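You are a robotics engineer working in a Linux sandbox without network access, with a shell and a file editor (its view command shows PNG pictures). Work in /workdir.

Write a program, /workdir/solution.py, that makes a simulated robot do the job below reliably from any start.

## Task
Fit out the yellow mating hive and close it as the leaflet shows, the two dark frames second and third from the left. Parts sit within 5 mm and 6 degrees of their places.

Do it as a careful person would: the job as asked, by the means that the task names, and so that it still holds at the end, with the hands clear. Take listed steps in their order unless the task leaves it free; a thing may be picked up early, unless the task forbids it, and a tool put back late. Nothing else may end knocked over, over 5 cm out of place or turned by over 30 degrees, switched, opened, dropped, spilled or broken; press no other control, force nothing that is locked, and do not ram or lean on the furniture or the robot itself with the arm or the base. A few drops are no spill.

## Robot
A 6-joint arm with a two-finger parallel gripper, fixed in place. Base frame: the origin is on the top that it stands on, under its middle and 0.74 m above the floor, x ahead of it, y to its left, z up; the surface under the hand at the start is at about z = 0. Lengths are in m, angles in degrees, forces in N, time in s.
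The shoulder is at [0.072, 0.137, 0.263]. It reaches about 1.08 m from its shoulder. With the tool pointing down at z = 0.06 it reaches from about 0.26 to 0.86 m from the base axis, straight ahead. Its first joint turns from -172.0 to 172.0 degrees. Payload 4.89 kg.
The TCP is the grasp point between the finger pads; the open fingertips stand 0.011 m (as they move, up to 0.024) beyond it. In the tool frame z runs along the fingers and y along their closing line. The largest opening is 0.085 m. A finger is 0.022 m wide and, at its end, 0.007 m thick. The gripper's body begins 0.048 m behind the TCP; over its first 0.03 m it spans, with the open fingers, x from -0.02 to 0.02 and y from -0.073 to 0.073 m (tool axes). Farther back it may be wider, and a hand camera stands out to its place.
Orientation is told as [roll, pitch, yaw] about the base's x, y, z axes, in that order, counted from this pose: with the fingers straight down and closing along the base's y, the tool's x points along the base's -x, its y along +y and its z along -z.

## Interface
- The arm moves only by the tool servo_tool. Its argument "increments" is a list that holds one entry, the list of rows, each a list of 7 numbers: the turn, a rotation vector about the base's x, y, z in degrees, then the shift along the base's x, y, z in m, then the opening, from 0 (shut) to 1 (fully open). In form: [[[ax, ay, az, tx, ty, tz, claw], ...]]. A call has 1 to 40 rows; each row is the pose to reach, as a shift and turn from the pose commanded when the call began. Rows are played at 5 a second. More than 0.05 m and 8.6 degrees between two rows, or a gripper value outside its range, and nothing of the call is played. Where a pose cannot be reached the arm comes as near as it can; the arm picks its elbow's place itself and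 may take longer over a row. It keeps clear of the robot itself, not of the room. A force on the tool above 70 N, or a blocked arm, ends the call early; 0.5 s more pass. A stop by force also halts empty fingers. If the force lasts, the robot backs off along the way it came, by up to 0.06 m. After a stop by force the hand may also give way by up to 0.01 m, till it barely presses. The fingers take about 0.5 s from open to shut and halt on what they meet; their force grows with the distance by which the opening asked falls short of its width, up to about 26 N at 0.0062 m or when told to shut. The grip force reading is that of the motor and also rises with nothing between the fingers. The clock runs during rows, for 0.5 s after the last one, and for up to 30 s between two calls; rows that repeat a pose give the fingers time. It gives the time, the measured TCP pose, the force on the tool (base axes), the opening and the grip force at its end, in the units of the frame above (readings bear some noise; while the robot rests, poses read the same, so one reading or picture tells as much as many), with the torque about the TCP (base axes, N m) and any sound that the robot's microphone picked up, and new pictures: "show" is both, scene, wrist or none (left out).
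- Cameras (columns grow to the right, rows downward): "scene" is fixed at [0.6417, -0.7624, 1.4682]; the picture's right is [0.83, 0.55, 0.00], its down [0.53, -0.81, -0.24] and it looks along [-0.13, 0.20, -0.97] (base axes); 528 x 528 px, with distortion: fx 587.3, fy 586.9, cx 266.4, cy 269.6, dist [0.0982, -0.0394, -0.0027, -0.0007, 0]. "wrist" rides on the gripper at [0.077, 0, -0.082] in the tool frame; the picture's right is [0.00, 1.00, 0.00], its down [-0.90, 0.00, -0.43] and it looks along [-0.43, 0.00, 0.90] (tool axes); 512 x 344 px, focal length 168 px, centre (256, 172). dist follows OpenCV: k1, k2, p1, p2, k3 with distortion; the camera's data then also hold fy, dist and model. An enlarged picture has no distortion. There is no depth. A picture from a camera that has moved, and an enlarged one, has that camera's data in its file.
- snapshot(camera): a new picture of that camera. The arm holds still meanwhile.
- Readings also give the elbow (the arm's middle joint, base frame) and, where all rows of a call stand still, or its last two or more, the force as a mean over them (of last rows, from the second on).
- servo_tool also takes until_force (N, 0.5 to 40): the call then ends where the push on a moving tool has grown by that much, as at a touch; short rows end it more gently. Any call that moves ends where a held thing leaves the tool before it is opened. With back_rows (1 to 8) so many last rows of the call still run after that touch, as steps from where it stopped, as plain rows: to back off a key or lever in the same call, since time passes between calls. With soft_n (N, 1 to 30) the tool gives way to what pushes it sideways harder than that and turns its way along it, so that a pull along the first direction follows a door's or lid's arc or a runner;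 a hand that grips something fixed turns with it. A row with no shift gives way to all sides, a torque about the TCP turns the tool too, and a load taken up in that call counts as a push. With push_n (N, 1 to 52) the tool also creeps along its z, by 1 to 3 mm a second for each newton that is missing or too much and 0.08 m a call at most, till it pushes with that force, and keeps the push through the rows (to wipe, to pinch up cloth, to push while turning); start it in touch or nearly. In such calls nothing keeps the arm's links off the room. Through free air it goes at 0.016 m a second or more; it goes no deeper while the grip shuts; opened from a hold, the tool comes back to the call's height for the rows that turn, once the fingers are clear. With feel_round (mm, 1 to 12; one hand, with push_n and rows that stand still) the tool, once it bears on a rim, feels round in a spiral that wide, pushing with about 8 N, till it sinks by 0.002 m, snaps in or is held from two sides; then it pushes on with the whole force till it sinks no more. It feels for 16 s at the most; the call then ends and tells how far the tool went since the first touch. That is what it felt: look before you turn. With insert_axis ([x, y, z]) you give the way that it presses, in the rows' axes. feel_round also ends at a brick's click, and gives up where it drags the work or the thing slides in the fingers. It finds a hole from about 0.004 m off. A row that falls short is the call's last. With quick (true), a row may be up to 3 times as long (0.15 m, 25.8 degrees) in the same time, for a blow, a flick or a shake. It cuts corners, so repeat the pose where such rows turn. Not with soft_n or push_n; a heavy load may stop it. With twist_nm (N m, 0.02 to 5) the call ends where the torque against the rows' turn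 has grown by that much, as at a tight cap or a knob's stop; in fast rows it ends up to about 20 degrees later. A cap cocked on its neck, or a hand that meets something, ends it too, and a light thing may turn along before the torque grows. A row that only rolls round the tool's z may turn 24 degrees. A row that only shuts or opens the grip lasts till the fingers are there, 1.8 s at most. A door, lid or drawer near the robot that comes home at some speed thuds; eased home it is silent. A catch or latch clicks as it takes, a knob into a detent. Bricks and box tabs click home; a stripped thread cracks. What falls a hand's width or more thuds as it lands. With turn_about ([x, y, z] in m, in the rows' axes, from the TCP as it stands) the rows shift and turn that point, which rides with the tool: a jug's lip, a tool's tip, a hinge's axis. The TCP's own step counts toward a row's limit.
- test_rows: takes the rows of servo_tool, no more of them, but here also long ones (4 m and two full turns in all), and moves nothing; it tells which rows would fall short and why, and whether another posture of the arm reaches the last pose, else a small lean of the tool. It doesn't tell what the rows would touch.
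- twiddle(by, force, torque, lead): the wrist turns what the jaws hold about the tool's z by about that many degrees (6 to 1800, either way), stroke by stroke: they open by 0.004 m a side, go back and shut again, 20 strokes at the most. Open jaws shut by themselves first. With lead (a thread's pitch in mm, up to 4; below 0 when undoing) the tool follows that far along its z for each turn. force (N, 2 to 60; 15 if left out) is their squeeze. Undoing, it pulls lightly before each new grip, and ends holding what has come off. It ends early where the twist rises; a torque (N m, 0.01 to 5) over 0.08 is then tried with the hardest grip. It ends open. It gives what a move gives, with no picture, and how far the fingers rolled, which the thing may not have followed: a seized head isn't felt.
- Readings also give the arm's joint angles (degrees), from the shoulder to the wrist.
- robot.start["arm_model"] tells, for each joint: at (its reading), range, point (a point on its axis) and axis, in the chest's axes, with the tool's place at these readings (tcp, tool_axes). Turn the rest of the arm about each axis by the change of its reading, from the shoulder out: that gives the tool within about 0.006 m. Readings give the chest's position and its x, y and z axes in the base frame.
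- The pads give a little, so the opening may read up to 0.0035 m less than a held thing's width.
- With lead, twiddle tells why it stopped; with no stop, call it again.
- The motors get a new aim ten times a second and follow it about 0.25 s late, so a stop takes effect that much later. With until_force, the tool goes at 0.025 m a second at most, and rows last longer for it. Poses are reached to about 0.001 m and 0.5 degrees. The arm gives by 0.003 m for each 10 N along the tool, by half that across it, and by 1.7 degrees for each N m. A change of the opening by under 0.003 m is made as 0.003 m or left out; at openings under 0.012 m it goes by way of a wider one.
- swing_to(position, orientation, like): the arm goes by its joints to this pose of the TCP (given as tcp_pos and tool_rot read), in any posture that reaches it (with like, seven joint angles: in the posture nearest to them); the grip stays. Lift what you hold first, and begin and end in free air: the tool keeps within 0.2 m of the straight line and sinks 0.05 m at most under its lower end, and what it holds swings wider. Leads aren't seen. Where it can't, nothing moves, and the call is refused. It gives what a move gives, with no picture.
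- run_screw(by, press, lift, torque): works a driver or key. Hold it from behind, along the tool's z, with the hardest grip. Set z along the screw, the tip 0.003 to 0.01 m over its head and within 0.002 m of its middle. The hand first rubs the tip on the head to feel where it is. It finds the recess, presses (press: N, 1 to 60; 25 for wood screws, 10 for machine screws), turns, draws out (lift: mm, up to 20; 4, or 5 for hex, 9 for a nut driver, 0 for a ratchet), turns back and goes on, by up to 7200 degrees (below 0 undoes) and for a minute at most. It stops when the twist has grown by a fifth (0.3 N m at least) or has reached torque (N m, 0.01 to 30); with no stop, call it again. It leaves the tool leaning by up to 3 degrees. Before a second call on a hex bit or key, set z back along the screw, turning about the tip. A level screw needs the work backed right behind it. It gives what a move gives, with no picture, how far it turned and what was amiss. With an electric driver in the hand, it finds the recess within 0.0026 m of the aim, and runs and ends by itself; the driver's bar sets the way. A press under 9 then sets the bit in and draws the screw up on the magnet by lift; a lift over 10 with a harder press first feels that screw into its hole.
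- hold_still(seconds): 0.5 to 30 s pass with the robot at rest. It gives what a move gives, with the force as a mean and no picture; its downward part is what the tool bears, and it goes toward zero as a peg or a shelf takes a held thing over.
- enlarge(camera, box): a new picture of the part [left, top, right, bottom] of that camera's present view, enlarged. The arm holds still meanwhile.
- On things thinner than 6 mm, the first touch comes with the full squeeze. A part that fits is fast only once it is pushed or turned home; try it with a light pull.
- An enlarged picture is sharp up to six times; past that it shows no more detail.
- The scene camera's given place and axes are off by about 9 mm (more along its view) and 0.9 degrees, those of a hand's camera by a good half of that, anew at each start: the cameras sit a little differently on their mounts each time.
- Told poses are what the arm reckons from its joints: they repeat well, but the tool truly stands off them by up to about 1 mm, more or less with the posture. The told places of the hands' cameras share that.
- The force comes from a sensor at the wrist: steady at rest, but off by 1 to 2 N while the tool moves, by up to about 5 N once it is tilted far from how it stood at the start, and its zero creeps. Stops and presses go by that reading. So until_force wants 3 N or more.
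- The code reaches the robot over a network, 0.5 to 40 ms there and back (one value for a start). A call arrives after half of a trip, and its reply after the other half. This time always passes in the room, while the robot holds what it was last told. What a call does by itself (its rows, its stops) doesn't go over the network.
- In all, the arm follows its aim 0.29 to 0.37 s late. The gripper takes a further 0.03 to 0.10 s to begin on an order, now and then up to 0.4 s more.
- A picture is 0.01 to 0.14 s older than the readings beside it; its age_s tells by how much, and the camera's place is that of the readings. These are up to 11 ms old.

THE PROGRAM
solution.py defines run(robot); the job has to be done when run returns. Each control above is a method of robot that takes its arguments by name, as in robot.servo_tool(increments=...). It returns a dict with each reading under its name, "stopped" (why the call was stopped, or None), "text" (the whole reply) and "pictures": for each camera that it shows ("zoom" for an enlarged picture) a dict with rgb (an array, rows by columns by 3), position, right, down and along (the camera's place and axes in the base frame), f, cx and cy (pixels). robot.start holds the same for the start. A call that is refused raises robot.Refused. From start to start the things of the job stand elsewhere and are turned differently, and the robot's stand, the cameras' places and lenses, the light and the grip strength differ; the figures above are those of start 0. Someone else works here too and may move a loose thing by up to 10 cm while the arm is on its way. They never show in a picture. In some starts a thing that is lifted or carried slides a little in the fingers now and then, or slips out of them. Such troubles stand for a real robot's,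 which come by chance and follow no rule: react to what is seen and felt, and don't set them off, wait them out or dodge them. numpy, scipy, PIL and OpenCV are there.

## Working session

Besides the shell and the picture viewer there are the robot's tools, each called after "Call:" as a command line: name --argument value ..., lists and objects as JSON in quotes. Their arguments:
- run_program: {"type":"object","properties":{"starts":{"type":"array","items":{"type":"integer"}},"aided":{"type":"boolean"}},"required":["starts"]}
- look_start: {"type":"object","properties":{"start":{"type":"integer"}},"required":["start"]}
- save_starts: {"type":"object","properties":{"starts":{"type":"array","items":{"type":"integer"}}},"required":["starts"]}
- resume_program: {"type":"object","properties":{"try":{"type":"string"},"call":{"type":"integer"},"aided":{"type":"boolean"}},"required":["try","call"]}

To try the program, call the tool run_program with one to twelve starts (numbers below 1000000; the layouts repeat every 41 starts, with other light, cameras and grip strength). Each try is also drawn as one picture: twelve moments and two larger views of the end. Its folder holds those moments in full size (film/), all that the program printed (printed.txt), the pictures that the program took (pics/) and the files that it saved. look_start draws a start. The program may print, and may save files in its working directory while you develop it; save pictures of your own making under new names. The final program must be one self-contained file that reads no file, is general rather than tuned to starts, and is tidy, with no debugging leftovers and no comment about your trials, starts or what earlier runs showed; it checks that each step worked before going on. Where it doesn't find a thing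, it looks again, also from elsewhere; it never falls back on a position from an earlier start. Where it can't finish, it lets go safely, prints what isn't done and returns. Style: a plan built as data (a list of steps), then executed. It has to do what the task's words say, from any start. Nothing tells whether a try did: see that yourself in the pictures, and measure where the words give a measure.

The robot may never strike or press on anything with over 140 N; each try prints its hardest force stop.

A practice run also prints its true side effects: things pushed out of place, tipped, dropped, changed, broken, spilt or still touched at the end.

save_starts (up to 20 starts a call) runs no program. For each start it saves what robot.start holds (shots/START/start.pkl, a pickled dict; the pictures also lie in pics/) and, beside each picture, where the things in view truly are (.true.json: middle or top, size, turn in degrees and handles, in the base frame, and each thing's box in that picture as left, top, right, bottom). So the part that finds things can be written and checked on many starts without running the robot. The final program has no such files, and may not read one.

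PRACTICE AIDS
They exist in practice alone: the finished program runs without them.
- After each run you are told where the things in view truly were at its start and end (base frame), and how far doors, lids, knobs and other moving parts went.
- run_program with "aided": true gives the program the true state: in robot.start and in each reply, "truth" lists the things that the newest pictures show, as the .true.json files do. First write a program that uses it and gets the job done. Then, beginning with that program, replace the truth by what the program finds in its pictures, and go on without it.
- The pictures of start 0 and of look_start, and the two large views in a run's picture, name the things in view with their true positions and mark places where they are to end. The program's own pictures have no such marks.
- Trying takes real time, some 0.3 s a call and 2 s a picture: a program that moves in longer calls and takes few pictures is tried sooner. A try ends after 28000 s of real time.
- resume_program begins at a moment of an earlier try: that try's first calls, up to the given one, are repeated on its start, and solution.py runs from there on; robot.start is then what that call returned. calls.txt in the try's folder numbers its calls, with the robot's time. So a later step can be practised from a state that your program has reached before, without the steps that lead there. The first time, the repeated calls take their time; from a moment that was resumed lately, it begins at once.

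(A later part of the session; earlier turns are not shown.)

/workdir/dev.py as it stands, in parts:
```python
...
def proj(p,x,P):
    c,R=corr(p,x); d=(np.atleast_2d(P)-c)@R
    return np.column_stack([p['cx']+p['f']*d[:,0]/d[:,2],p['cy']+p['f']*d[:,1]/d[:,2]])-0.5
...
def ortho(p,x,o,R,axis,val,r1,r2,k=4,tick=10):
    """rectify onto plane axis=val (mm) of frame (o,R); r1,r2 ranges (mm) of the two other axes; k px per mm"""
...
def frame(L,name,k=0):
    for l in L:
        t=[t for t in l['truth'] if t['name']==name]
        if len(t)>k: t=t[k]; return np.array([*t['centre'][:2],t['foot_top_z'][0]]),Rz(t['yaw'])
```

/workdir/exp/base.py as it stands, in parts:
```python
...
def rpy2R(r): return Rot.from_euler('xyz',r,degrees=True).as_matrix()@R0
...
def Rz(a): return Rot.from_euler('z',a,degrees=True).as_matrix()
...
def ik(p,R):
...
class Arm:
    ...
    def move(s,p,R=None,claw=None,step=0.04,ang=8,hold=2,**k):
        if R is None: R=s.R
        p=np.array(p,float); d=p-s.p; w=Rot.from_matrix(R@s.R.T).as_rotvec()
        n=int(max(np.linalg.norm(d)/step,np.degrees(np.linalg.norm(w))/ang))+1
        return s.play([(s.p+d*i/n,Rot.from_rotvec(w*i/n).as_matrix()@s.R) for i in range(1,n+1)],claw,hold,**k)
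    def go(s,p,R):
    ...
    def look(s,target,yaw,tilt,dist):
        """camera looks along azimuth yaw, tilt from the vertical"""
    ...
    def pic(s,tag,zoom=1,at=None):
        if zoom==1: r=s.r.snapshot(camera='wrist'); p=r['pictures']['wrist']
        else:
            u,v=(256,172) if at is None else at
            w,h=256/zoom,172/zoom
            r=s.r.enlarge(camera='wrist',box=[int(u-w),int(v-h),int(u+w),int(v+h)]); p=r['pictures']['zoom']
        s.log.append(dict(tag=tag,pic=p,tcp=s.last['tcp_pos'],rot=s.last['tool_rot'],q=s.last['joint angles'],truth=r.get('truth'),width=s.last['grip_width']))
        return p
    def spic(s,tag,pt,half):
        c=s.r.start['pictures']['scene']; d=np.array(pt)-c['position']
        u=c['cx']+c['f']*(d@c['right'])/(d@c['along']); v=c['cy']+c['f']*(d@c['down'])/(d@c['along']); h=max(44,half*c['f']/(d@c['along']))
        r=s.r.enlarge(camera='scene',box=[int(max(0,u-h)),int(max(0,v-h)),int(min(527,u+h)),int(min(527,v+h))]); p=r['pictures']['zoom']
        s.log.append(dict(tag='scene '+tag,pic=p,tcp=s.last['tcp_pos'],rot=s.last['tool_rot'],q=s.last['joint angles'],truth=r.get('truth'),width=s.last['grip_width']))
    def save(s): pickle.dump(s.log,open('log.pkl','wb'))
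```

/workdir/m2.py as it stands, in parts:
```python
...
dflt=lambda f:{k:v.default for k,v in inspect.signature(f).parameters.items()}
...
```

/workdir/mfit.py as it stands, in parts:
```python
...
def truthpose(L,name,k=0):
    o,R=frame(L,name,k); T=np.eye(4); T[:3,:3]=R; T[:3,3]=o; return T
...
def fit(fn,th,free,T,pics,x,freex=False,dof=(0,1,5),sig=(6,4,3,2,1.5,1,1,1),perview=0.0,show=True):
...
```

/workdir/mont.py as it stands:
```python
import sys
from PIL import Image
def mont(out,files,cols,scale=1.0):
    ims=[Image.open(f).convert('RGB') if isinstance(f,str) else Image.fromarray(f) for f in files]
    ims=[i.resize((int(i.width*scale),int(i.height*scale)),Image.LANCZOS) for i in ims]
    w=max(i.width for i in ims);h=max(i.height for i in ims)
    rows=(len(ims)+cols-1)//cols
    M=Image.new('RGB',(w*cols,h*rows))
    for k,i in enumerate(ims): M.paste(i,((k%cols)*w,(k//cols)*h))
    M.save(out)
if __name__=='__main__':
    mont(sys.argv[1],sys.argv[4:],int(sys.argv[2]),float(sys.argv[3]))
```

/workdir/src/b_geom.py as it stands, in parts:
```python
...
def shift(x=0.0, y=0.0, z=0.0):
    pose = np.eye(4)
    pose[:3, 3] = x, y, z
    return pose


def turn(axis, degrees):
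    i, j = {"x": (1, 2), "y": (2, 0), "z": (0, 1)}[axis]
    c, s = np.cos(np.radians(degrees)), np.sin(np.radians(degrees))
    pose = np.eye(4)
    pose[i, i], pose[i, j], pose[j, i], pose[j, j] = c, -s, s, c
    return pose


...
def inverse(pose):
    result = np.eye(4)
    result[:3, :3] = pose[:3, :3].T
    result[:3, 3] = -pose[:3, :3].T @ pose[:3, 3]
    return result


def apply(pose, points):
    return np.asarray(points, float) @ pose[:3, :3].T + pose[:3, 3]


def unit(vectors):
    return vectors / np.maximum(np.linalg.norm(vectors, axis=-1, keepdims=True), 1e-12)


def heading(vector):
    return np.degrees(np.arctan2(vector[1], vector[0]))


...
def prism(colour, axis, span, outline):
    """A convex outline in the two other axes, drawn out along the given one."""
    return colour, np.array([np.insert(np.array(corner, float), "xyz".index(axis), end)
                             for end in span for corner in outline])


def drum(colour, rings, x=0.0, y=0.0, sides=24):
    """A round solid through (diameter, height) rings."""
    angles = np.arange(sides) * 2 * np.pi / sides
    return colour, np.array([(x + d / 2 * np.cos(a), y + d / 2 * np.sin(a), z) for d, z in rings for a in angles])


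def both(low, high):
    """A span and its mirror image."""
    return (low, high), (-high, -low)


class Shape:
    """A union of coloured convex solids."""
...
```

View /workdir/tmp/a.png

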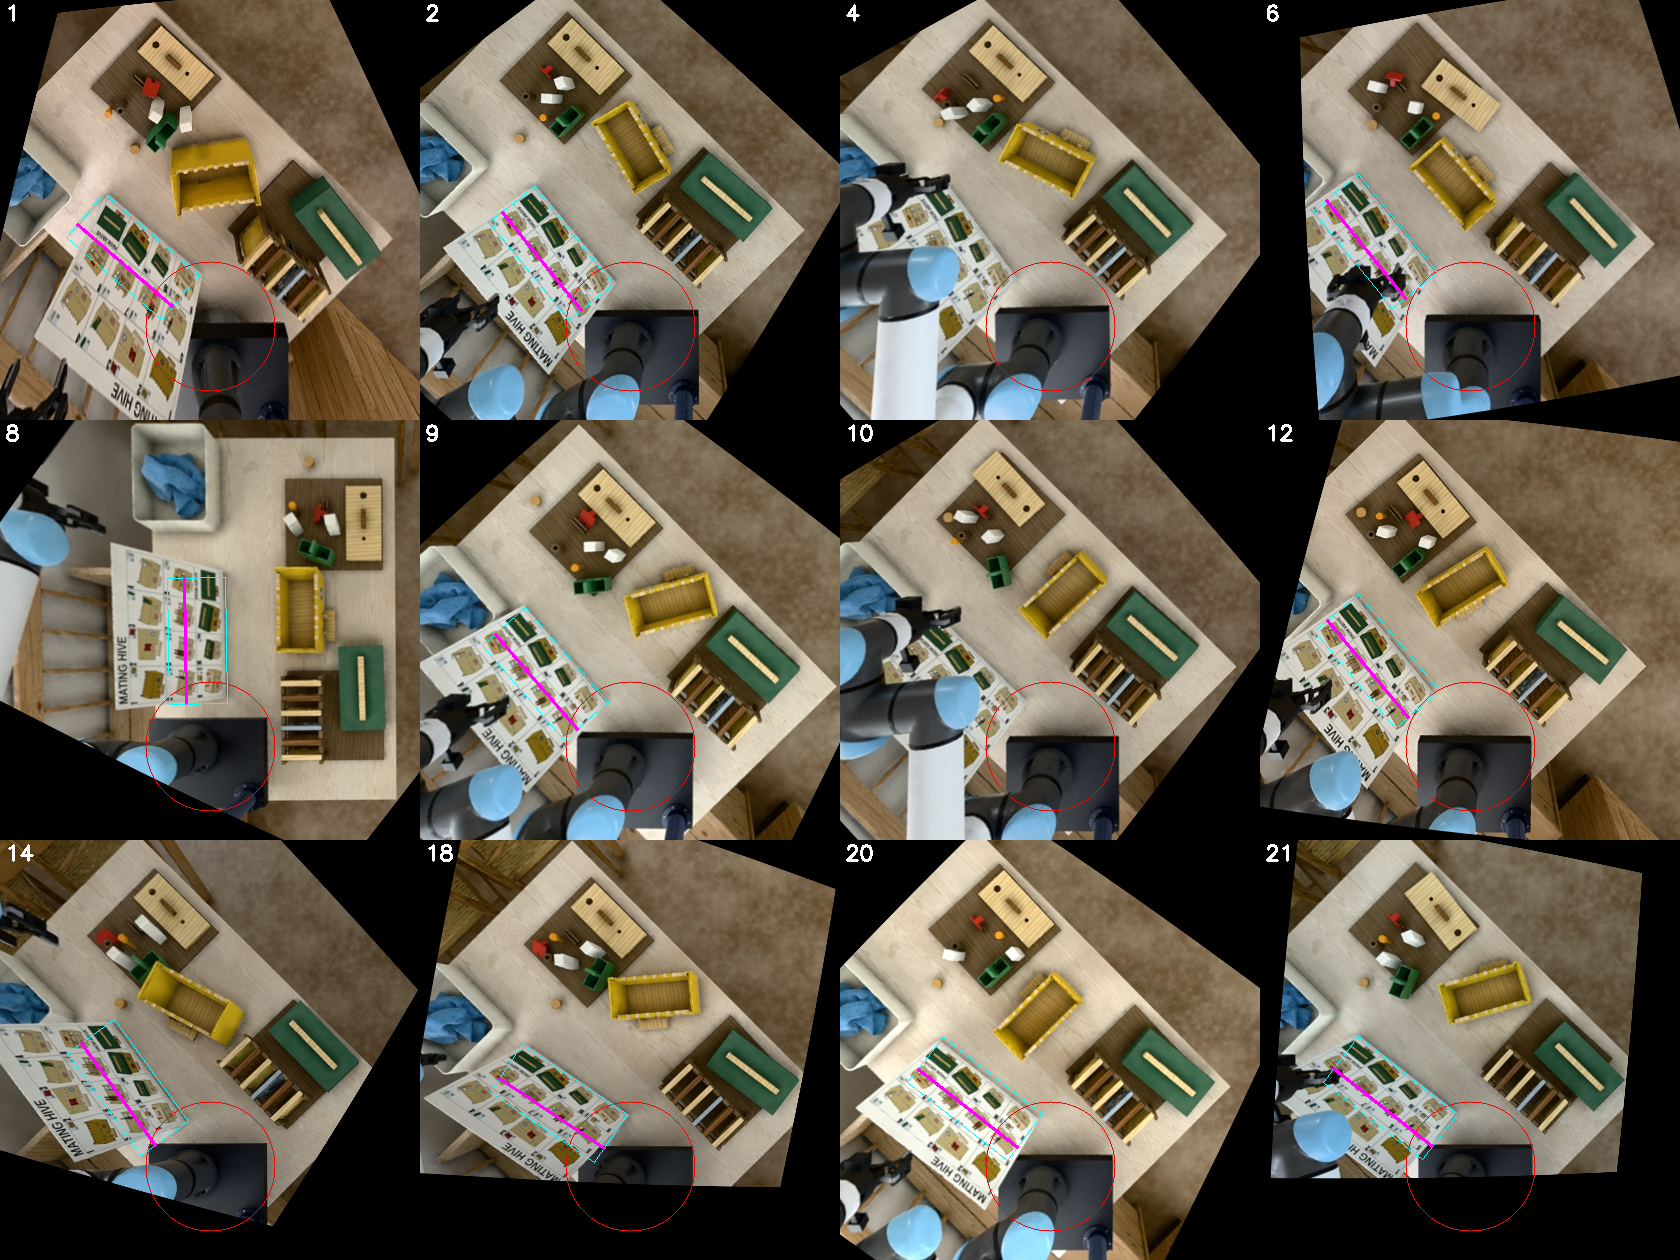

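```bash
cd /workdir && cat > m5.py <<'EOF'
from m2 import *
X=pickle.load(open('tmp/X.pkl','rb'))
def slide(X=25,t=5.5,H=50,n=6,nh=7.5,kx=7.5,ky=28,k0=34,cx=1.5,cz=1.5):
    s=[box('red',(-X,X),(-t,0),(nh,H)),box('red',(-kx,kx),(-ky,-t),(k0,H))]
    for k in (-1,1): s.append(('red',np.array([(k*x,y,z) for z,i in ((0,cx),(cz,0),(nh,0)) for x in (n+i,X-i) for y in (-t+i,-i)])))
    return s
O=[]
for s in (9,18,25,3,11):
    L=pickle.load(open(f'runs/007_start{s}/log.pkl','rb')); x,_=X[s]
    H=[l for l in L if l['tag']=='slide']; pics=[l['pic'] for l in H]
    t=[t for t in H[0]['truth'] if 'slide' in t['name']][0]; print(s,t['centre'],t['yaw'],t['tilt'],len(pics))
    T=shift(*t['centre'])@turn('z',t['yaw'])@turn('x',t['tilt'])@shift(0,0.014,-0.025); th=dflt(slide)
    th,T,_,ims=fit(slide,th,[],T,pics,x,sig=(12,10,8,6,4,3,3),dof=range(6),show=False)
    th,T,_,ims=fit(slide,th,[k for k in th if k not in('cx','cz')],T,pics,x,sig=(4,3,3,2,2,1.5,1,1),dof=range(6),perview=0.3)
    print(apply(T,Shape(slide(**th)).corners)[:,2].min().round(4), apply(T,[0,-0.014,0.025]).round(4))
    O+=[ims[i][100:600,260:760] for i in list(ims)[:5:2]]
mont('tmp/a.png',O[:9],3,0.8)
EOF
python3 m5.py
```

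```text
9 [0.812, 0.128, 0.014] 48.0 54 5
{'X': 24.93, 't': 4.67, 'H': 48.88, 'n': 5.79, 'nh': 8.31, 'kx': 7.66, 'ky': 27.4, 'k0': 34.27}
rms px 0.82 pos [0.7904 0.1471 0.0107] yaw 48.33 tilt 54.9 x [ 2.73 -3.87 -0.05] [ 0.388 -0.077 -0.308] dv 0.00022
0.0077 [0.8117 0.1281 0.0136]
18 [0.786, 0.294, 0.014] 57.0 54 5
{'X': 24.83, 't': 4.89, 'H': 49.7, 'n': 5.86, 'nh': 9.18, 'kx': 7.45, 'ky': 27.67, 'k0': 34.45}
rms px 0.57 pos [0.7624 0.3106 0.0098] yaw 56.64 tilt 54.6 x [ 2.6   1.05 -2.42] [-0.161  0.447  0.112] dv 0.00019
0.0066 [0.7862 0.295  0.0129]
25 [0.858, 0.207, 0.024] -131.0 32 5
{'X': 24.93, 't': 4.71, 'H': 50.2, 'n': 5.81, 'nh': 9.64, 'kx': 7.39, 'ky': 27.79, 'k0': 33.49}
rms px 0.56 pos [0.8777 0.1903 0.0081] yaw -131.45 tilt 32.3 x [-1.13  0.5  -9.56] [ 0.182 -0.462  0.109] dv 0.00012
0.0064 [0.8588 0.207  0.0218]
3 [0.714, 0.275, 0.013] 87.0 47 5
{'X': 24.85, 't': 4.64, 'H': 49.89, 'n': 5.85, 'nh': 9.41, 'kx': 7.45, 'ky': 27.68, 'k0': 34.82}
rms px 0.56 pos [0.6855 0.2753 0.0053] yaw 86.62 tilt 47.5 x [ 0.91  3.29 -0.96] [-0.051 -0.247  0.079] dv 0.00011
-0.0011 [0.7134 0.2748 0.0121]
11 [0.88, 0.258, 0.018] -110.0 63 5
{'X': 24.93, 't': 4.76, 'H': 49.78, 'n': 5.91, 'nh': 9.25, 'kx': 7.63, 'ky': 27.43, 'k0': 34.27}
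rms px 0.54 pos [0.9077 0.2488 0.0175] yaw -110.02 tilt 62.9 x [-3.57 -4.55  1.04] [-0.522 -0.094  0.386] dv 0.00026
0.0068 [0.8808 0.2585 0.0171]
```

View /workdir/tmp/a.png

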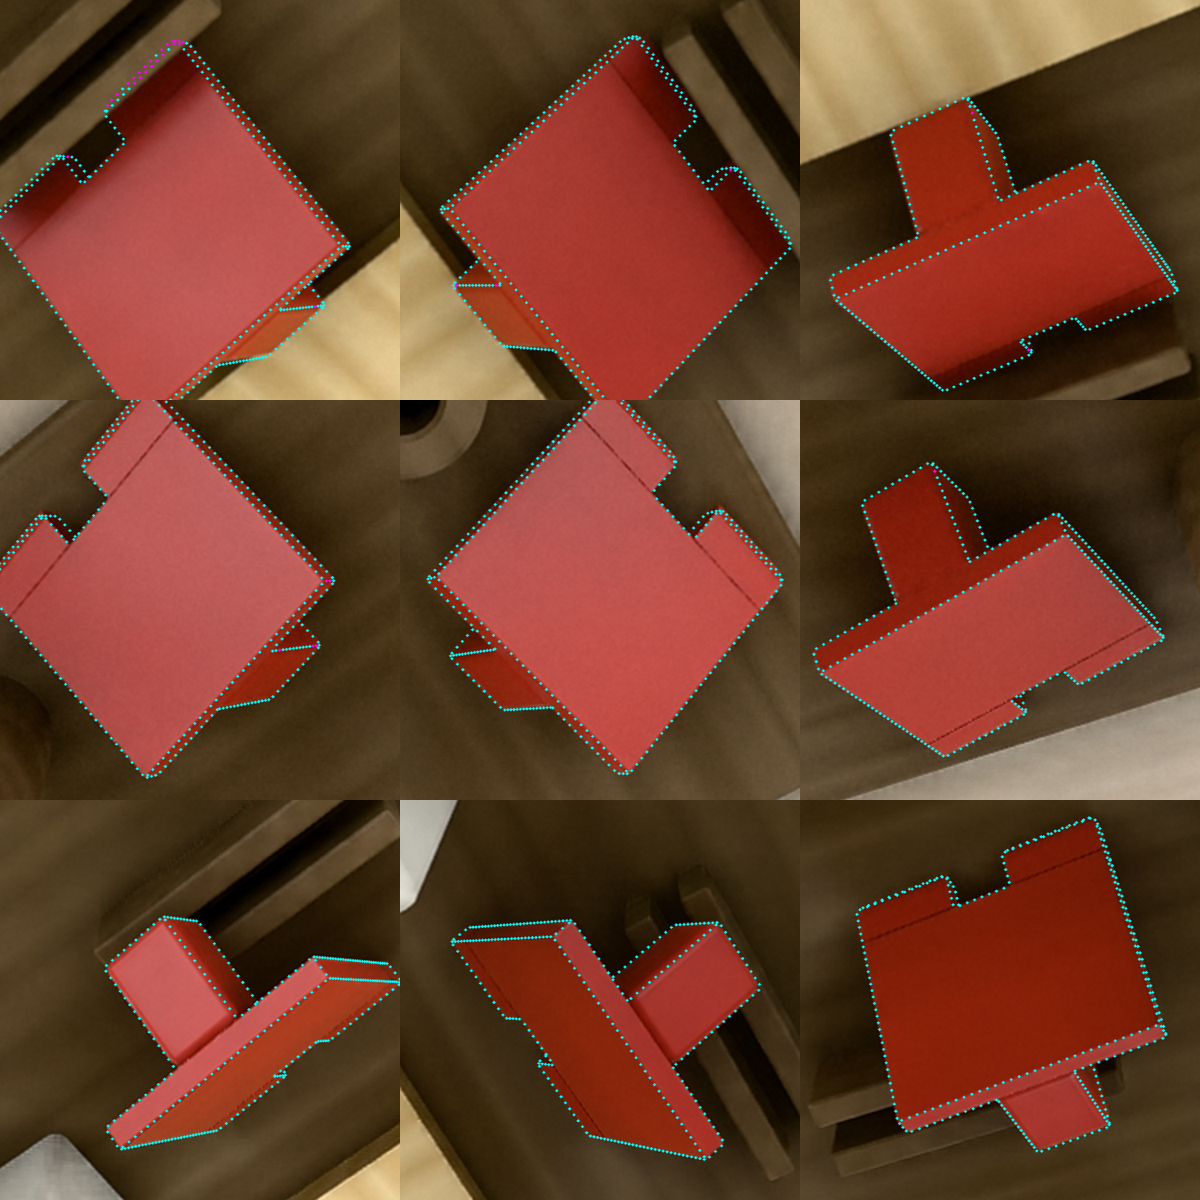

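```bash
cd /workdir && cat > v2.py <<'EOF'
from m2 import *
from dev import ortho,Rz
X=pickle.load(open('tmp/X.pkl','rb'))
O=[]
for s in (1,3,9,18):
    L=pickle.load(open(f'runs/007_start{s}/log.pkl','rb')); x,_=X[s]
    p=[l['pic'] for l in L if l['tag']=='parts'][1]
    O.append(ortho(p,x,np.zeros(3),Rz(45),2,8,(520,920),(-660,-260),k=1,tick=50))
for s in (1,3,9,18):
    L=pickle.load(open(f'runs/007_start{s}/log.pkl','rb')); x,_=X[s]
    p=[l['pic'] for l in L if l['tag']=='rack'][0]
    O.append(ortho(p,x,np.zeros(3),Rz(45),2,8,(-80,320),(-640,-240),k=1,tick=50))
mont('tmp/a.png',O,4,1)
EOF
python3 v2.py
```

```text
(no output)
```

View /workdir/tmp/a.png

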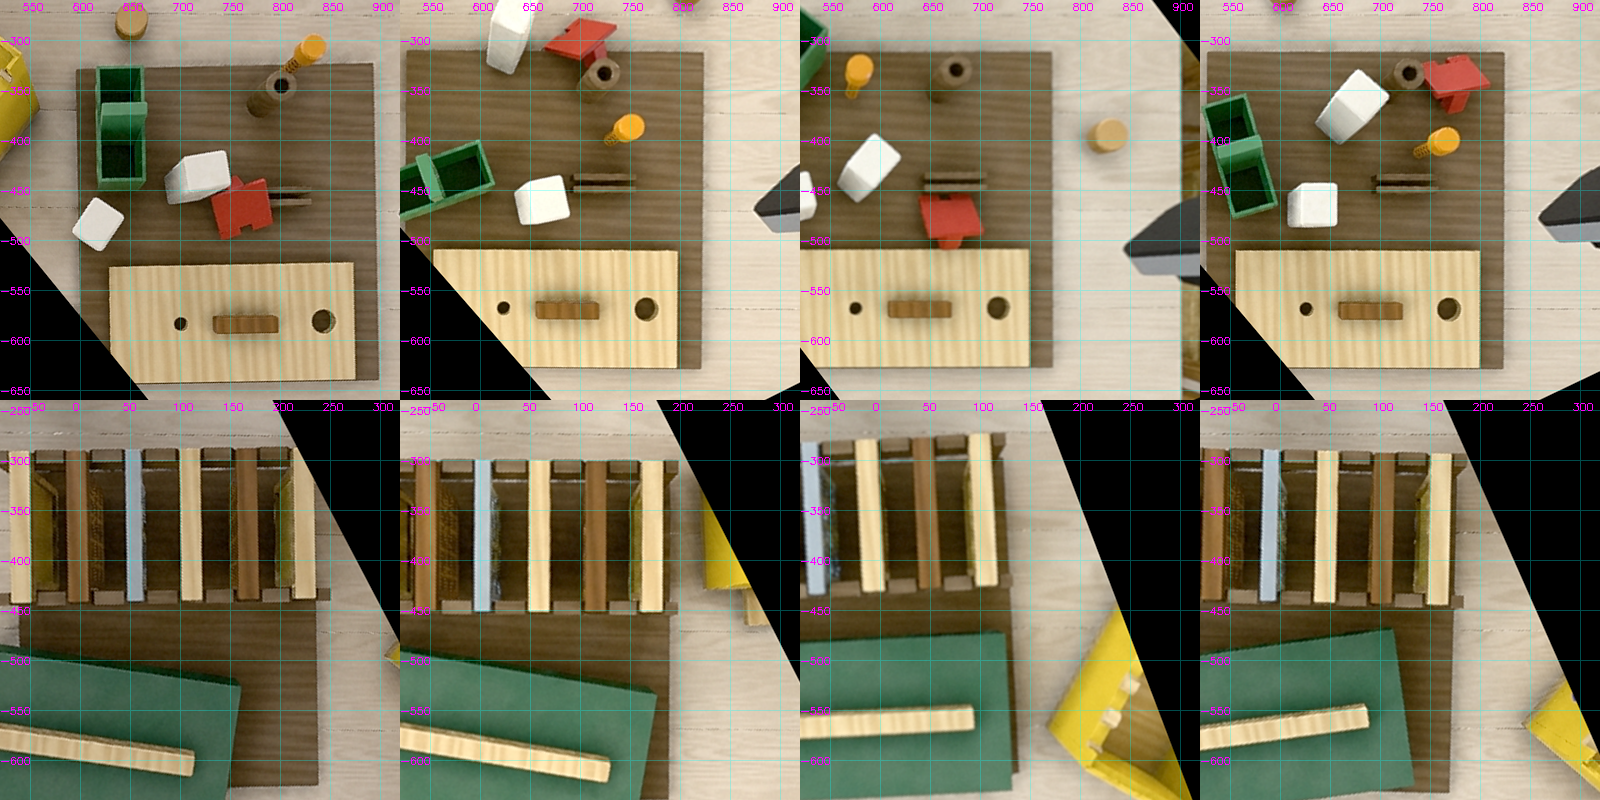

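```bash
cd /workdir && cat > m6.py <<'EOF'
from m2 import *
X=pickle.load(open('tmp/X.pkl','rb'))
def board(X=150,Y=160,t=8,tx=45,ty=115,td=26.5,tz=54,hd=14,rx=48,ry=26,rl=31,r0=3,r1=9,rz=22):
    return [box('dark',(-X,X),(-Y,Y),(0,t)),drum('brown',[(td,t),(td,tz)],tx,ty),drum('hole',[(hd,tz),(hd,tz+.05)],tx,ty)]+[box('brown',(rx-rl,rx+rl),(ry+a,ry+b),(t,rz)) for a,b in both(r0,r1)]
O=[]
for s,u,v in ((3,672,-470),(9,622,-470),(18,673,-471)):
    L=pickle.load(open(f'runs/007_start{s}/log.pkl','rb')); x,_=X[s]
    pics=[l['pic'] for l in L if l['tag']=='parts'][1::2]
    T=turn('z',45)@shift(u*MM,v*MM); th=dflt(board)
    th,T,_,ims=fit(board,th,['tx','ty','rx','ry'],T,pics,x,sig=(5,4,3,2),show=False)
    pics+=[l['pic'] for l in L if l['tag']=='slide']
    th,T,_,ims=fit(board,th,[k for k in th if k not in('t',)],T,pics,x,sig=(4,3,3,2,2,1.5,1,1),perview=0.3)
    O+=[ims[0],ims[4]]
def rack(X=150,Y=160,cx=0,cy=80,p=45,ry0=52,ry1=62.3,rz=92,rz0=82,sx=13,sz=98,px0=120.5,px1=135,pz=92):
    s=[box('dark',(-X,X),(-Y,Y),(0,8))]
    for i,c in enumerate(['pale','brown','blue','pale','brown','pale']):
        o=cx+(i-2.5)*p; h=6 if c=='blue' else 8
        s+=[box(c,(o-h,o+h),(cy-60,cy+60),(92,104)),box('wax',(o-h+3,o+h-3),(cy-49,cy+49),(16,92))]
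    for a,b in both(ry0,ry1):
        ys=(cy+a,cy+b)
        s.append(box('dark',(cx-px1,cx+px1),ys,(rz0,rz)))
        for i in range(-2,3): s.append(box('dark',(cx+i*p-sx,cx+i*p+sx),ys,(rz,sz)))
        for c,d in both(px0,px1): s.append(box('dark',(cx+c,cx+d),ys,(8,rz0)))
    return s
for s in (3,18):
    L=pickle.load(open(f'runs/007_start{s}/log.pkl','rb')); x,_=X[s]
    H=[l for l in L if l['tag']=='rack']; pics=[l['pic'] for l in H]
    T=truthpose(H,'queen excluder'); T[2,3]=0; T=T@shift(0.0225,-0.08); th=dflt(rack)
    th,T,_,ims=fit(rack,th,['cx','cy'],T,pics,x,sig=(8,6,5,4,3,2),show=False)
    th,T,_,ims=fit(rack,th,[k for k in th if k not in('Y',)],T,pics,x,sig=(3,2,2,1.5,1,1),perview=0.3)
    O+=[ims[0],ims[1]]
mont('tmp/a.png',[O[i] for i in (0,1,3,5,6,9)],3,0.55)
EOF
python3 m6.py
```

```text
{'X': 148.87, 'Y': 159.74, 'tx': 35.77, 'ty': 117.75, 'td': 22.68, 'tz': 54.92, 'hd': 19.2, 'rx': 45.61, 'ry': 24.24, 'rl': 29.37, 'r0': 2.96, 'r1': 4.51, 'rz': 22.01}
rms px 0.87 pos [0.8085 0.1443 0.    ] yaw 44.57 tilt 0.0 x [ 0.91  3.29 -0.96] [-0.051 -0.247  0.079] dv 0.00045
{'X': 148.59, 'Y': 159.53, 'tx': 35.55, 'ty': 119.07, 'td': 26.03, 'tz': 52.47, 'hd': 12.44, 'rx': 45.48, 'ry': 24.93, 'rl': 29.64, 'r0': 3.08, 'r1': 8.84, 'rz': 24.59}
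rms px 0.62 pos [0.7736 0.1096 0.    ] yaw 45.16 tilt 0.0 x [ 2.73 -3.87 -0.05] [ 0.388 -0.077 -0.308] dv 0.00024
{'X': 149.11, 'Y': 159.62, 'tx': 38.38, 'ty': 118.29, 'td': 21.67, 'tz': 53.49, 'hd': 19.67, 'rx': 45.12, 'ry': 25.41, 'rl': 29.74, 'r0': 3.28, 'r1': 8.76, 'rz': 25.56}
rms px 0.76 pos [0.8099 0.1453 0.    ] yaw 44.88 tilt 0.0 x [ 2.6   1.05 -2.42] [-0.161  0.447  0.112] dv 0.00083
{'X': 148.86, 'cx': 0.53, 'cy': 72.48, 'p': 44.79, 'ry0': 51.49, 'ry1': 61.59, 'rz': 98.67, 'rz0': 78.15, 'sx': 13.83, 'sz': 99.85, 'px0': 119.45, 'px1': 133.72, 'pz': 92.0}
rms px 0.5 pos [ 0.3573 -0.2995  0.    ] yaw 44.91 tilt 0.0 x [ 0.91  3.29 -0.96] [-0.051 -0.247  0.079] dv 0.00018
{'X': 148.82, 'cx': 0.55, 'cy': 89.03, 'p': 44.82, 'ry0': 51.42, 'ry1': 61.61, 'rz': 98.15, 'rz0': 79.52, 'sx': 13.6, 'sz': 99.6, 'px0': 120.3, 'px1': 133.72, 'pz': 92.0}
rms px 0.45 pos [ 0.3501 -0.3157  0.    ] yaw 43.72 tilt 0.0 x [ 2.6   1.05 -2.42] [-0.161  0.447  0.112] dv 0.00024
```

View /workdir/tmp/a.png

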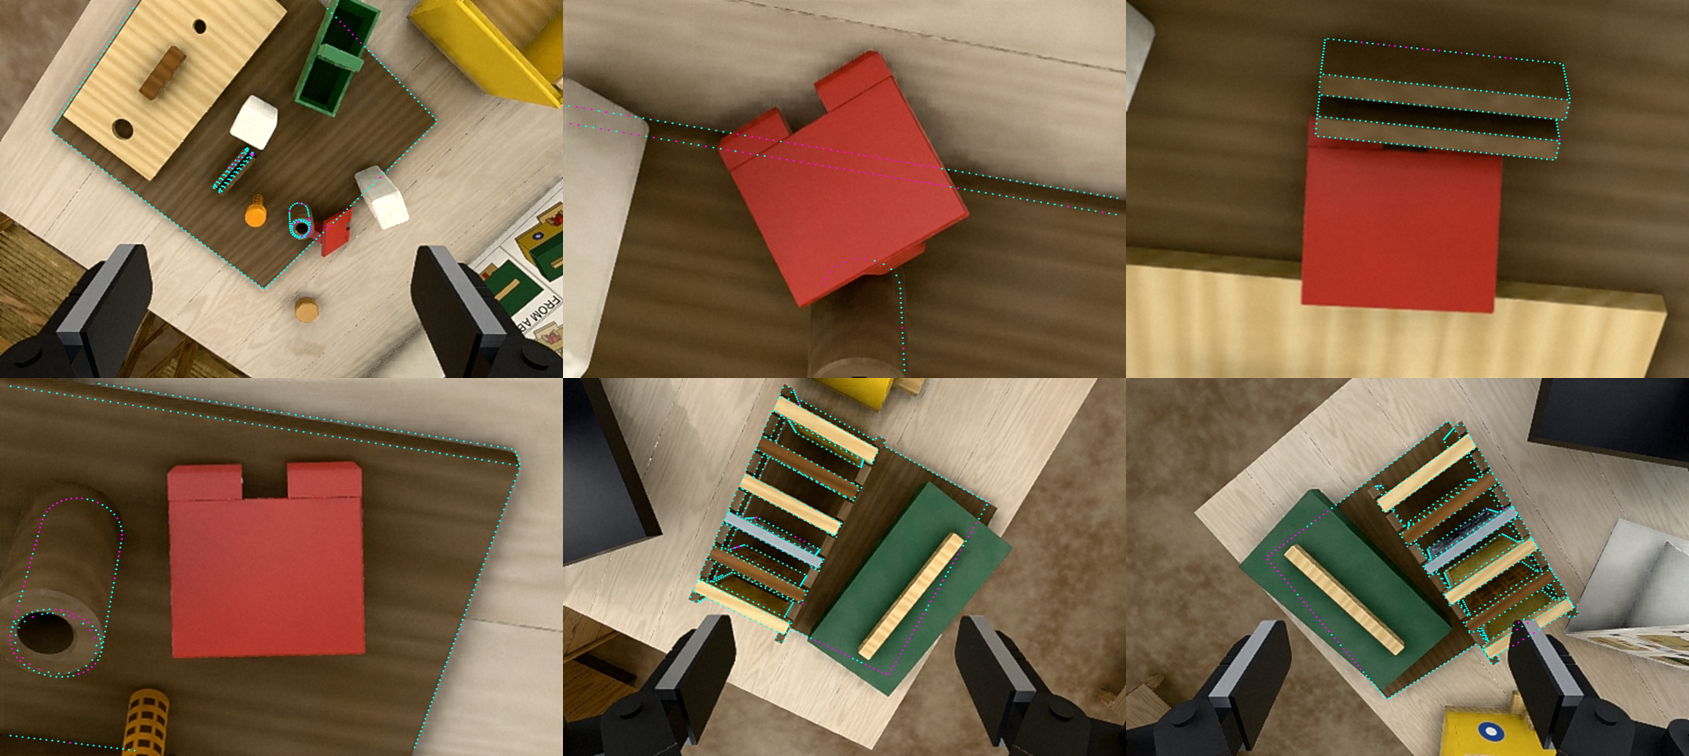

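```bash
cd /workdir && cat > m7.py <<'EOF'
from m2 import *
X=pickle.load(open('tmp/X.pkl','rb'))
def leaflet(X=210,y0=-96,z0=2,y1=40,z1=263,t=3):
    d=unit(np.array([z1-z0,y0-y1]))*t
    return [prism('white','x',(-X,X),[(y0,z0),(y1,z1),(y1+d[0],z1+d[1]),(y0+d[0],z0+d[1])])]
O=[]
for s in (3,9,18,25,11,5):
    L=pickle.load(open(f'runs/007_start{s}/log.pkl','rb')); x,_=X[s]
    H=[l for l in L if l['tag']=='first']; pics=[l['pic'] for l in H]
    T=truthpose(H,'mating hive leaflet'); th=dflt(leaflet); print(s,np.round(T[:2,3],3),heading(T[:3,0]).round(1))
    th,T,_,ims=fit(leaflet,th,['X','y0','z0','y1','z1'],T,pics,x,sig=(4,3,3,2,2,1.5,1,1),dof=(0,5))
    O+=[ims[i] for i in ims]
mont('tmp/a.png',[O[i] for i in (0,2,3,6,8,9)],3,0.6)
EOF
python3 m7.py
```

```text
Traceback (most recent call last):
  File "/workdir/m7.py", line 10, in <module>
    T=truthpose(H,'mating hive leaflet'); th=dflt(leaflet); print(s,np.round(T[:2,3],3),heading(T[:3,0]).round(1))
  File "/workdir/mfit.py", line 7, in truthpose
    o,R=frame(L,name,k); T=np.eye(4); T[:3,:3]=R; T[:3,3]=o; return T
    ^^^
TypeError: cannot unpack non-iterable NoneType object
```

View /workdir/tmp/a.png

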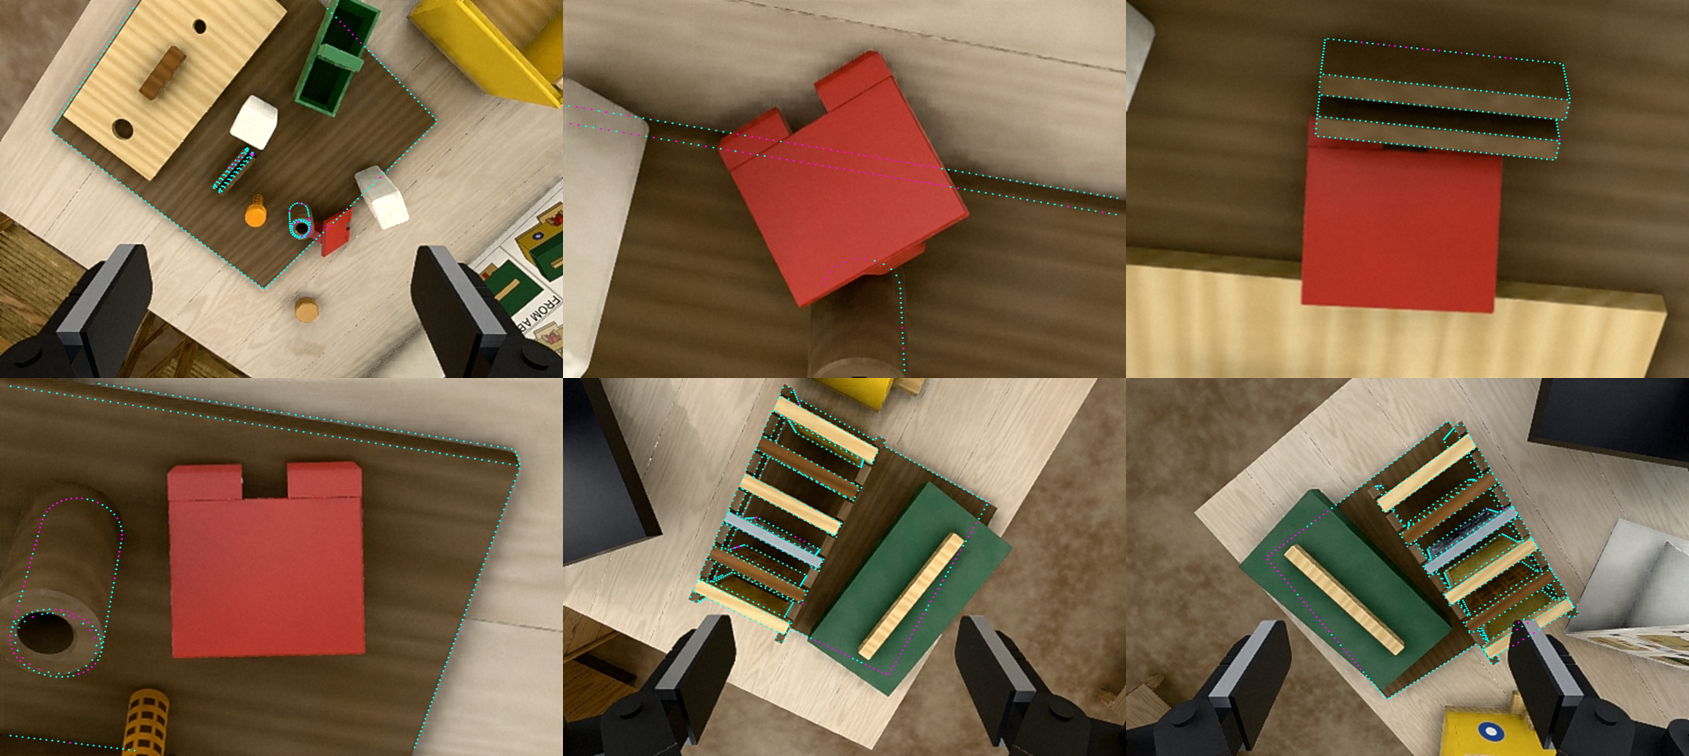

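```bash
cd /workdir && sed -i "s/T=truthpose(H,'mating hive leaflet');/ok=frame(L,'mating hive leaflet')\n    if ok is None: continue\n    T=truthpose(L,'mating hive leaflet');/; s/for s in (3,9,18,25,11,5)/for s in (3,9,18,25,11,5,1,15)/" m7.py && python3 m7.py
```

```text
3 [0.299 0.295] 44.0
{'X': 206.77, 'y0': -92.23, 'z0': -1.92, 'y1': 36.9, 'z1': 257.94}
rms px 0.6 pos [0.3009 0.2969 0.    ] yaw 42.32 tilt 0.0 x [ 0.91  3.29 -0.96] [-0.051 -0.247  0.079] dv 0.0
9 [0.304 0.282] 41.0
{'X': 202.44, 'y0': -96.1, 'z0': -1.43, 'y1': 37.96, 'z1': 272.44}
rms px 0.6 pos [0.3096 0.2869 0.    ] yaw 41.35 tilt 0.0 x [ 2.73 -3.87 -0.05] [ 0.388 -0.077 -0.308] dv 0.0
18 [0.271 0.237] 56.0
{'X': 200.4, 'y0': -94.25, 'z0': -1.12, 'y1': 38.51, 'z1': 273.09}
rms px 0.66 pos [0.2754 0.2435 0.    ] yaw 55.29 tilt 0.0 x [ 2.6   1.05 -2.42] [-0.161  0.447  0.112] dv 0.0
25 [0.335 0.287] 52.0
{'X': 205.37, 'y0': -91.19, 'z0': 1.48, 'y1': 54.17, 'z1': 259.65}
rms px 0.58 pos [0.3365 0.2889 0.    ] yaw 54.01 tilt 0.0 x [-1.13  0.5  -9.56] [ 0.182 -0.462  0.109] dv 0.0
11 [0.306 0.291] 44.0
{'X': 208.16, 'y0': -92.21, 'z0': -2.58, 'y1': 40.01, 'z1': 255.31}
rms px 0.49 pos [0.3062 0.2913 0.    ] yaw 42.36 tilt 0.0 x [-3.57 -4.55  1.04] [-0.522 -0.094  0.386] dv 0.0
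5 [0.3   0.345] 46.0
{'X': 201.97, 'y0': -95.58, 'z0': -2.4, 'y1': 46.82, 'z1': 263.74}
rms px 0.5 pos [0.2993 0.3442 0.    ] yaw 48.16 tilt 0.0 x [-6.95  1.74 -4.83] [ 0.123  0.088 -0.989] dv 0.0
1 [0.295 0.257] 49.0
{'X': 206.29, 'y0': -98.94, 'z0': 6.17, 'y1': 39.59, 'z1': 261.59}
rms px 0.43 pos [0.299  0.2617 0.    ] yaw 50.77 tilt 0.0 x [-1.31 -3.45  3.56] [-0.376 -0.802  1.447] dv 0.0
```

View /workdir/tmp/a.png

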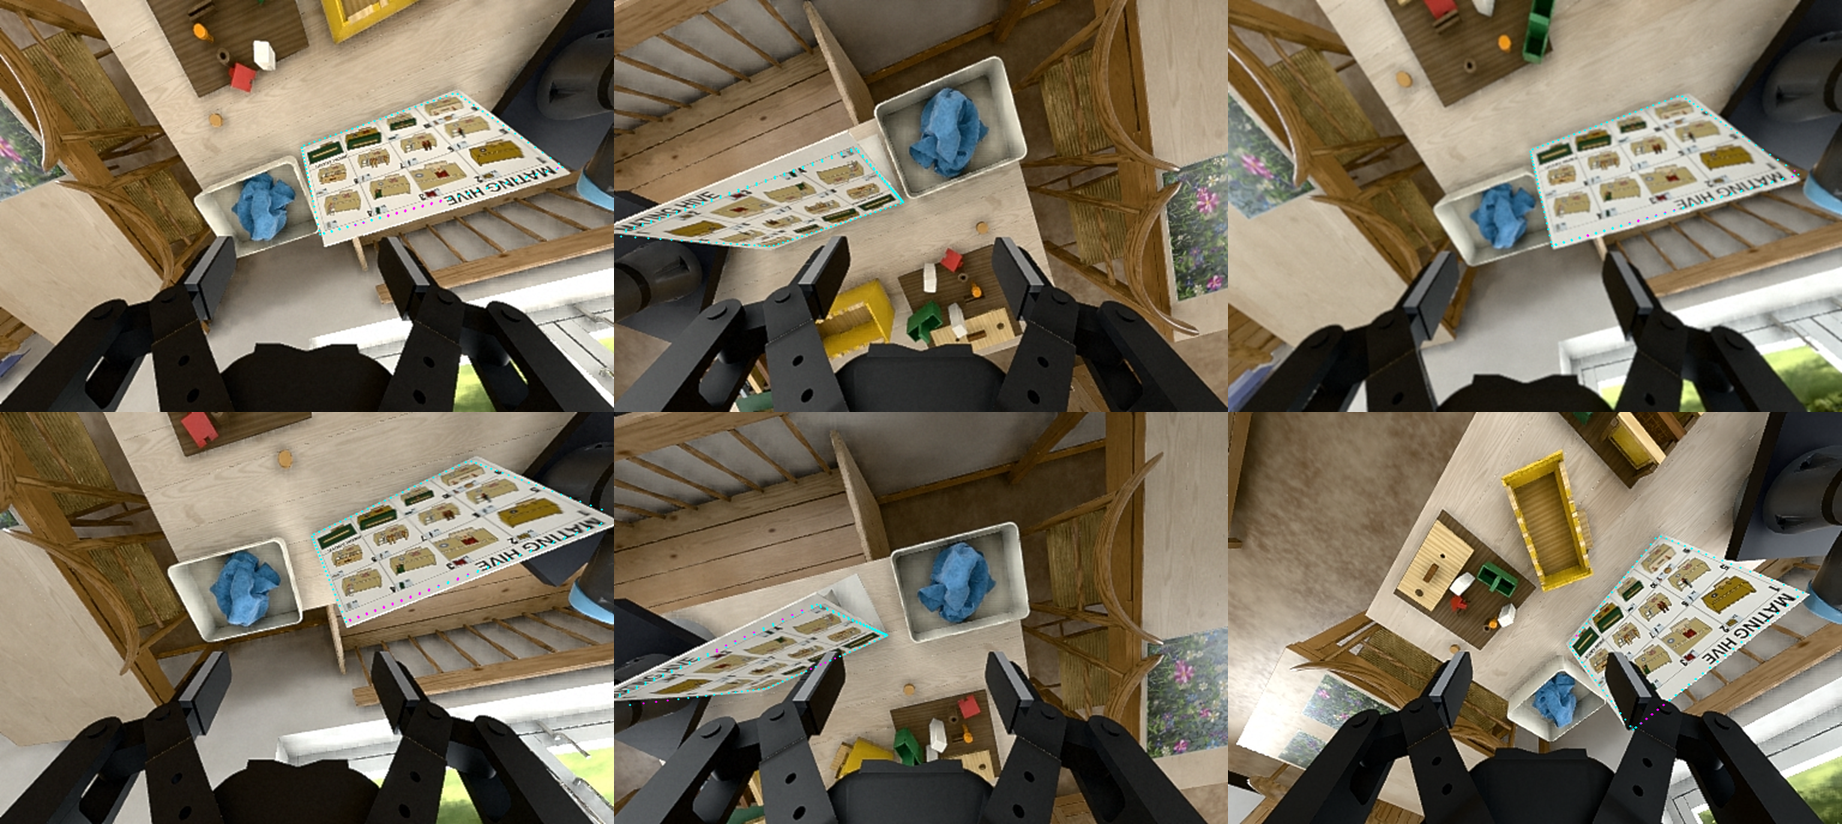

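```bash
cd /workdir && cat > v3.py <<'EOF'
from m2 import *
X=pickle.load(open('tmp/X.pkl','rb'))
C=[]
import glob
for f in glob.glob('runs/00[457]_start*/log.pkl'):
    L=pickle.load(open(f,'rb'))
    if not L or frame([l for l in L if l.get('truth')],'mating hive leaflet') is None: continue
    for l in L:
        if not l.get('truth') or frame([l],'mating hive leaflet') is None: continue
        T=truthpose([l],'mating hive leaflet'); p=l['pic']
        if 'dist' in p: continue
        o=apply(inverse(T),p['position'])
        # behind the sheet's plane?
        b=(o[1]+0.0965)*np.cos(np.radians(30))-o[2]*0.5
        uv=proj(p,np.zeros(6),apply(T,[[-.21,0.05,0.03],[.21,0.05,0.03],[0,0.05,0.1]]))
        ins=((uv>0)&(uv<[512,300])).all(1)
        if ins.any() and (b>-0.02 or abs(o[0])>0.3): C.append((b,f,l['tag'],o.round(2),ins,p,T))
C.sort(key=lambda c:-c[0])
for c in C[:8]: print(c[:5])
mont('tmp/a.png',[c[5]['rgb'] for c in C[:6]],3,1.2)
EOF
python3 v3.py
```

```text
(np.float64(-0.9812855399367596), 'runs/007_start18/log.pkl', 'scene', array([-0.4 , -0.58,  1.12]), array([ True,  True,  True]))
(np.float64(-1.110590377413802), 'runs/007_start1/log.pkl', 'scene', array([ 0.52, -0.86,  0.9 ]), array([ True,  True,  True]))
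(np.float64(-1.2769499790373429), 'runs/007_start0/log.pkl', 'scene', array([ 0.38, -0.72,  1.47]), array([ True,  True,  True]))
```

View /workdir/tmp/a.png

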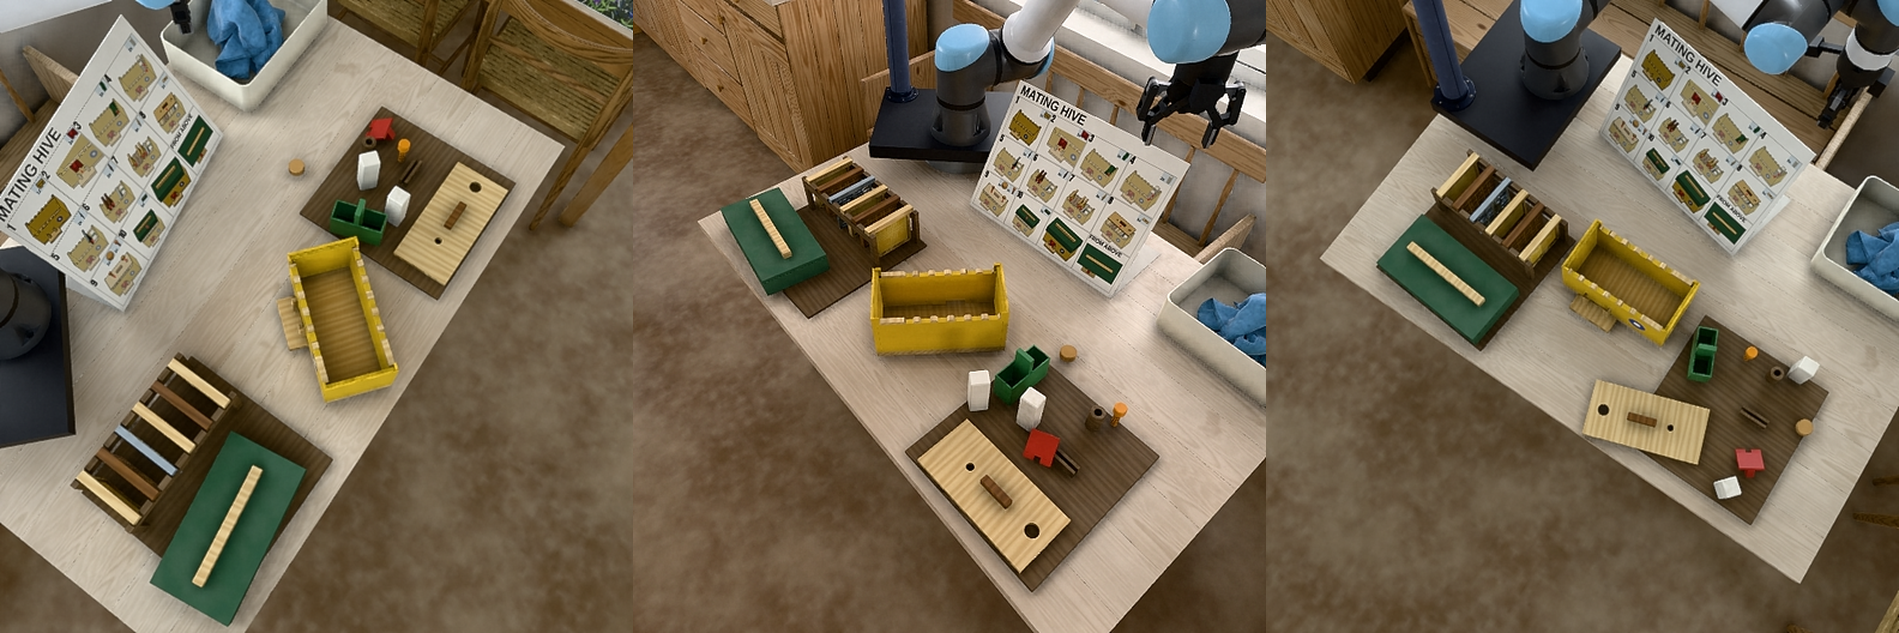

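```bash
cd /workdir && cat > exp/e5.py <<'EOF'
def run(robot):
    A=Arm(robot)
    T={}
    for t in robot.start['truth']: T.setdefault(t['name'],t)
    t=T['mating hive leaflet']; c=np.array([*t['centre'][:2],0]); Ry=Rz(t['yaw']); y=t['yaw']
    A.move([*A.p[:2],0.45])
    W=lambda *p:c+Ry@np.array(p)
    for tg,yaw,tilt,d in [((0.1,0.03,0.15),y-90,30,0.42),((0.15,0.03,0.13),y-140,35,0.42),((0.18,0.0,0.13),y+175,35,0.42),((0.05,0.0,0.15),y+90,15,0.42)]:
        if A.look(W(*tg),yaw,tilt,d): A.pic('leaf',1.3)
    A.move([*A.p[:2],0.45])
    up=Ry@np.array([0,0.5,0.866]); z=-up; x=Ry@np.array([1.,0,0]); R=np.column_stack([x,np.cross(z,x),z])
    if ik(W(0,0.05,0.26),R) is None: R=R@Rz(180)
    top=W(0,0.053,0.262)
    A.go(top+up*0.08,R); A.pic('above')
    A.move(top-up*0.01,claw=0.6,step=0.02); A.pic('at')
    r=A.move(A.p,claw=0.0,hold=5); print('grip',r['grip_width'],r['grasp_force'],r['ft_force'],r['torque']); A.pic('grip')
    for k in range(3):
        r=A.move(A.p+[0,0,0.004],hold=3); print('lift',r['ft_force'],r['torque'],r['grip_width'])
    r=A.pic('lifted'); A.spic('lifted',c,0.3); print([ (t['centre'],t['yaw'],t['tilt']) for t in A.log[-1]['truth'] if 'leaflet' in t['name']])
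    A.move(A.p+[0,0,-0.012],step=0.005,hold=3); A.move(A.p,claw=0.6,hold=4); A.move(top+up*0.1)
    A.go(np.array([0.62,0.36,0.36]),rpy2R([0,0,y])); A.go(np.array([0.68,0.33,0.06]),rpy2R([0,0,y]))
    for claw in (1,0.7,0.45,0.25,0.0):
        A.move([0.68,0.33,0.032],claw=claw,hold=4); A.pic('claw %g'%claw); w=A.last['grip_width']
        r=A.move([0.68,0.33,0.0],step=0.001,hold=0,until_force=3.0); print(claw,w,r['tcp_pos'],r['ft_force'])
    A.move([0.68,0.33,0.2])
    print(A.last['text'])
    A.save()
EOF
cat exp/base.py exp/e5.py > solution.py
```

```text
(no output)
```

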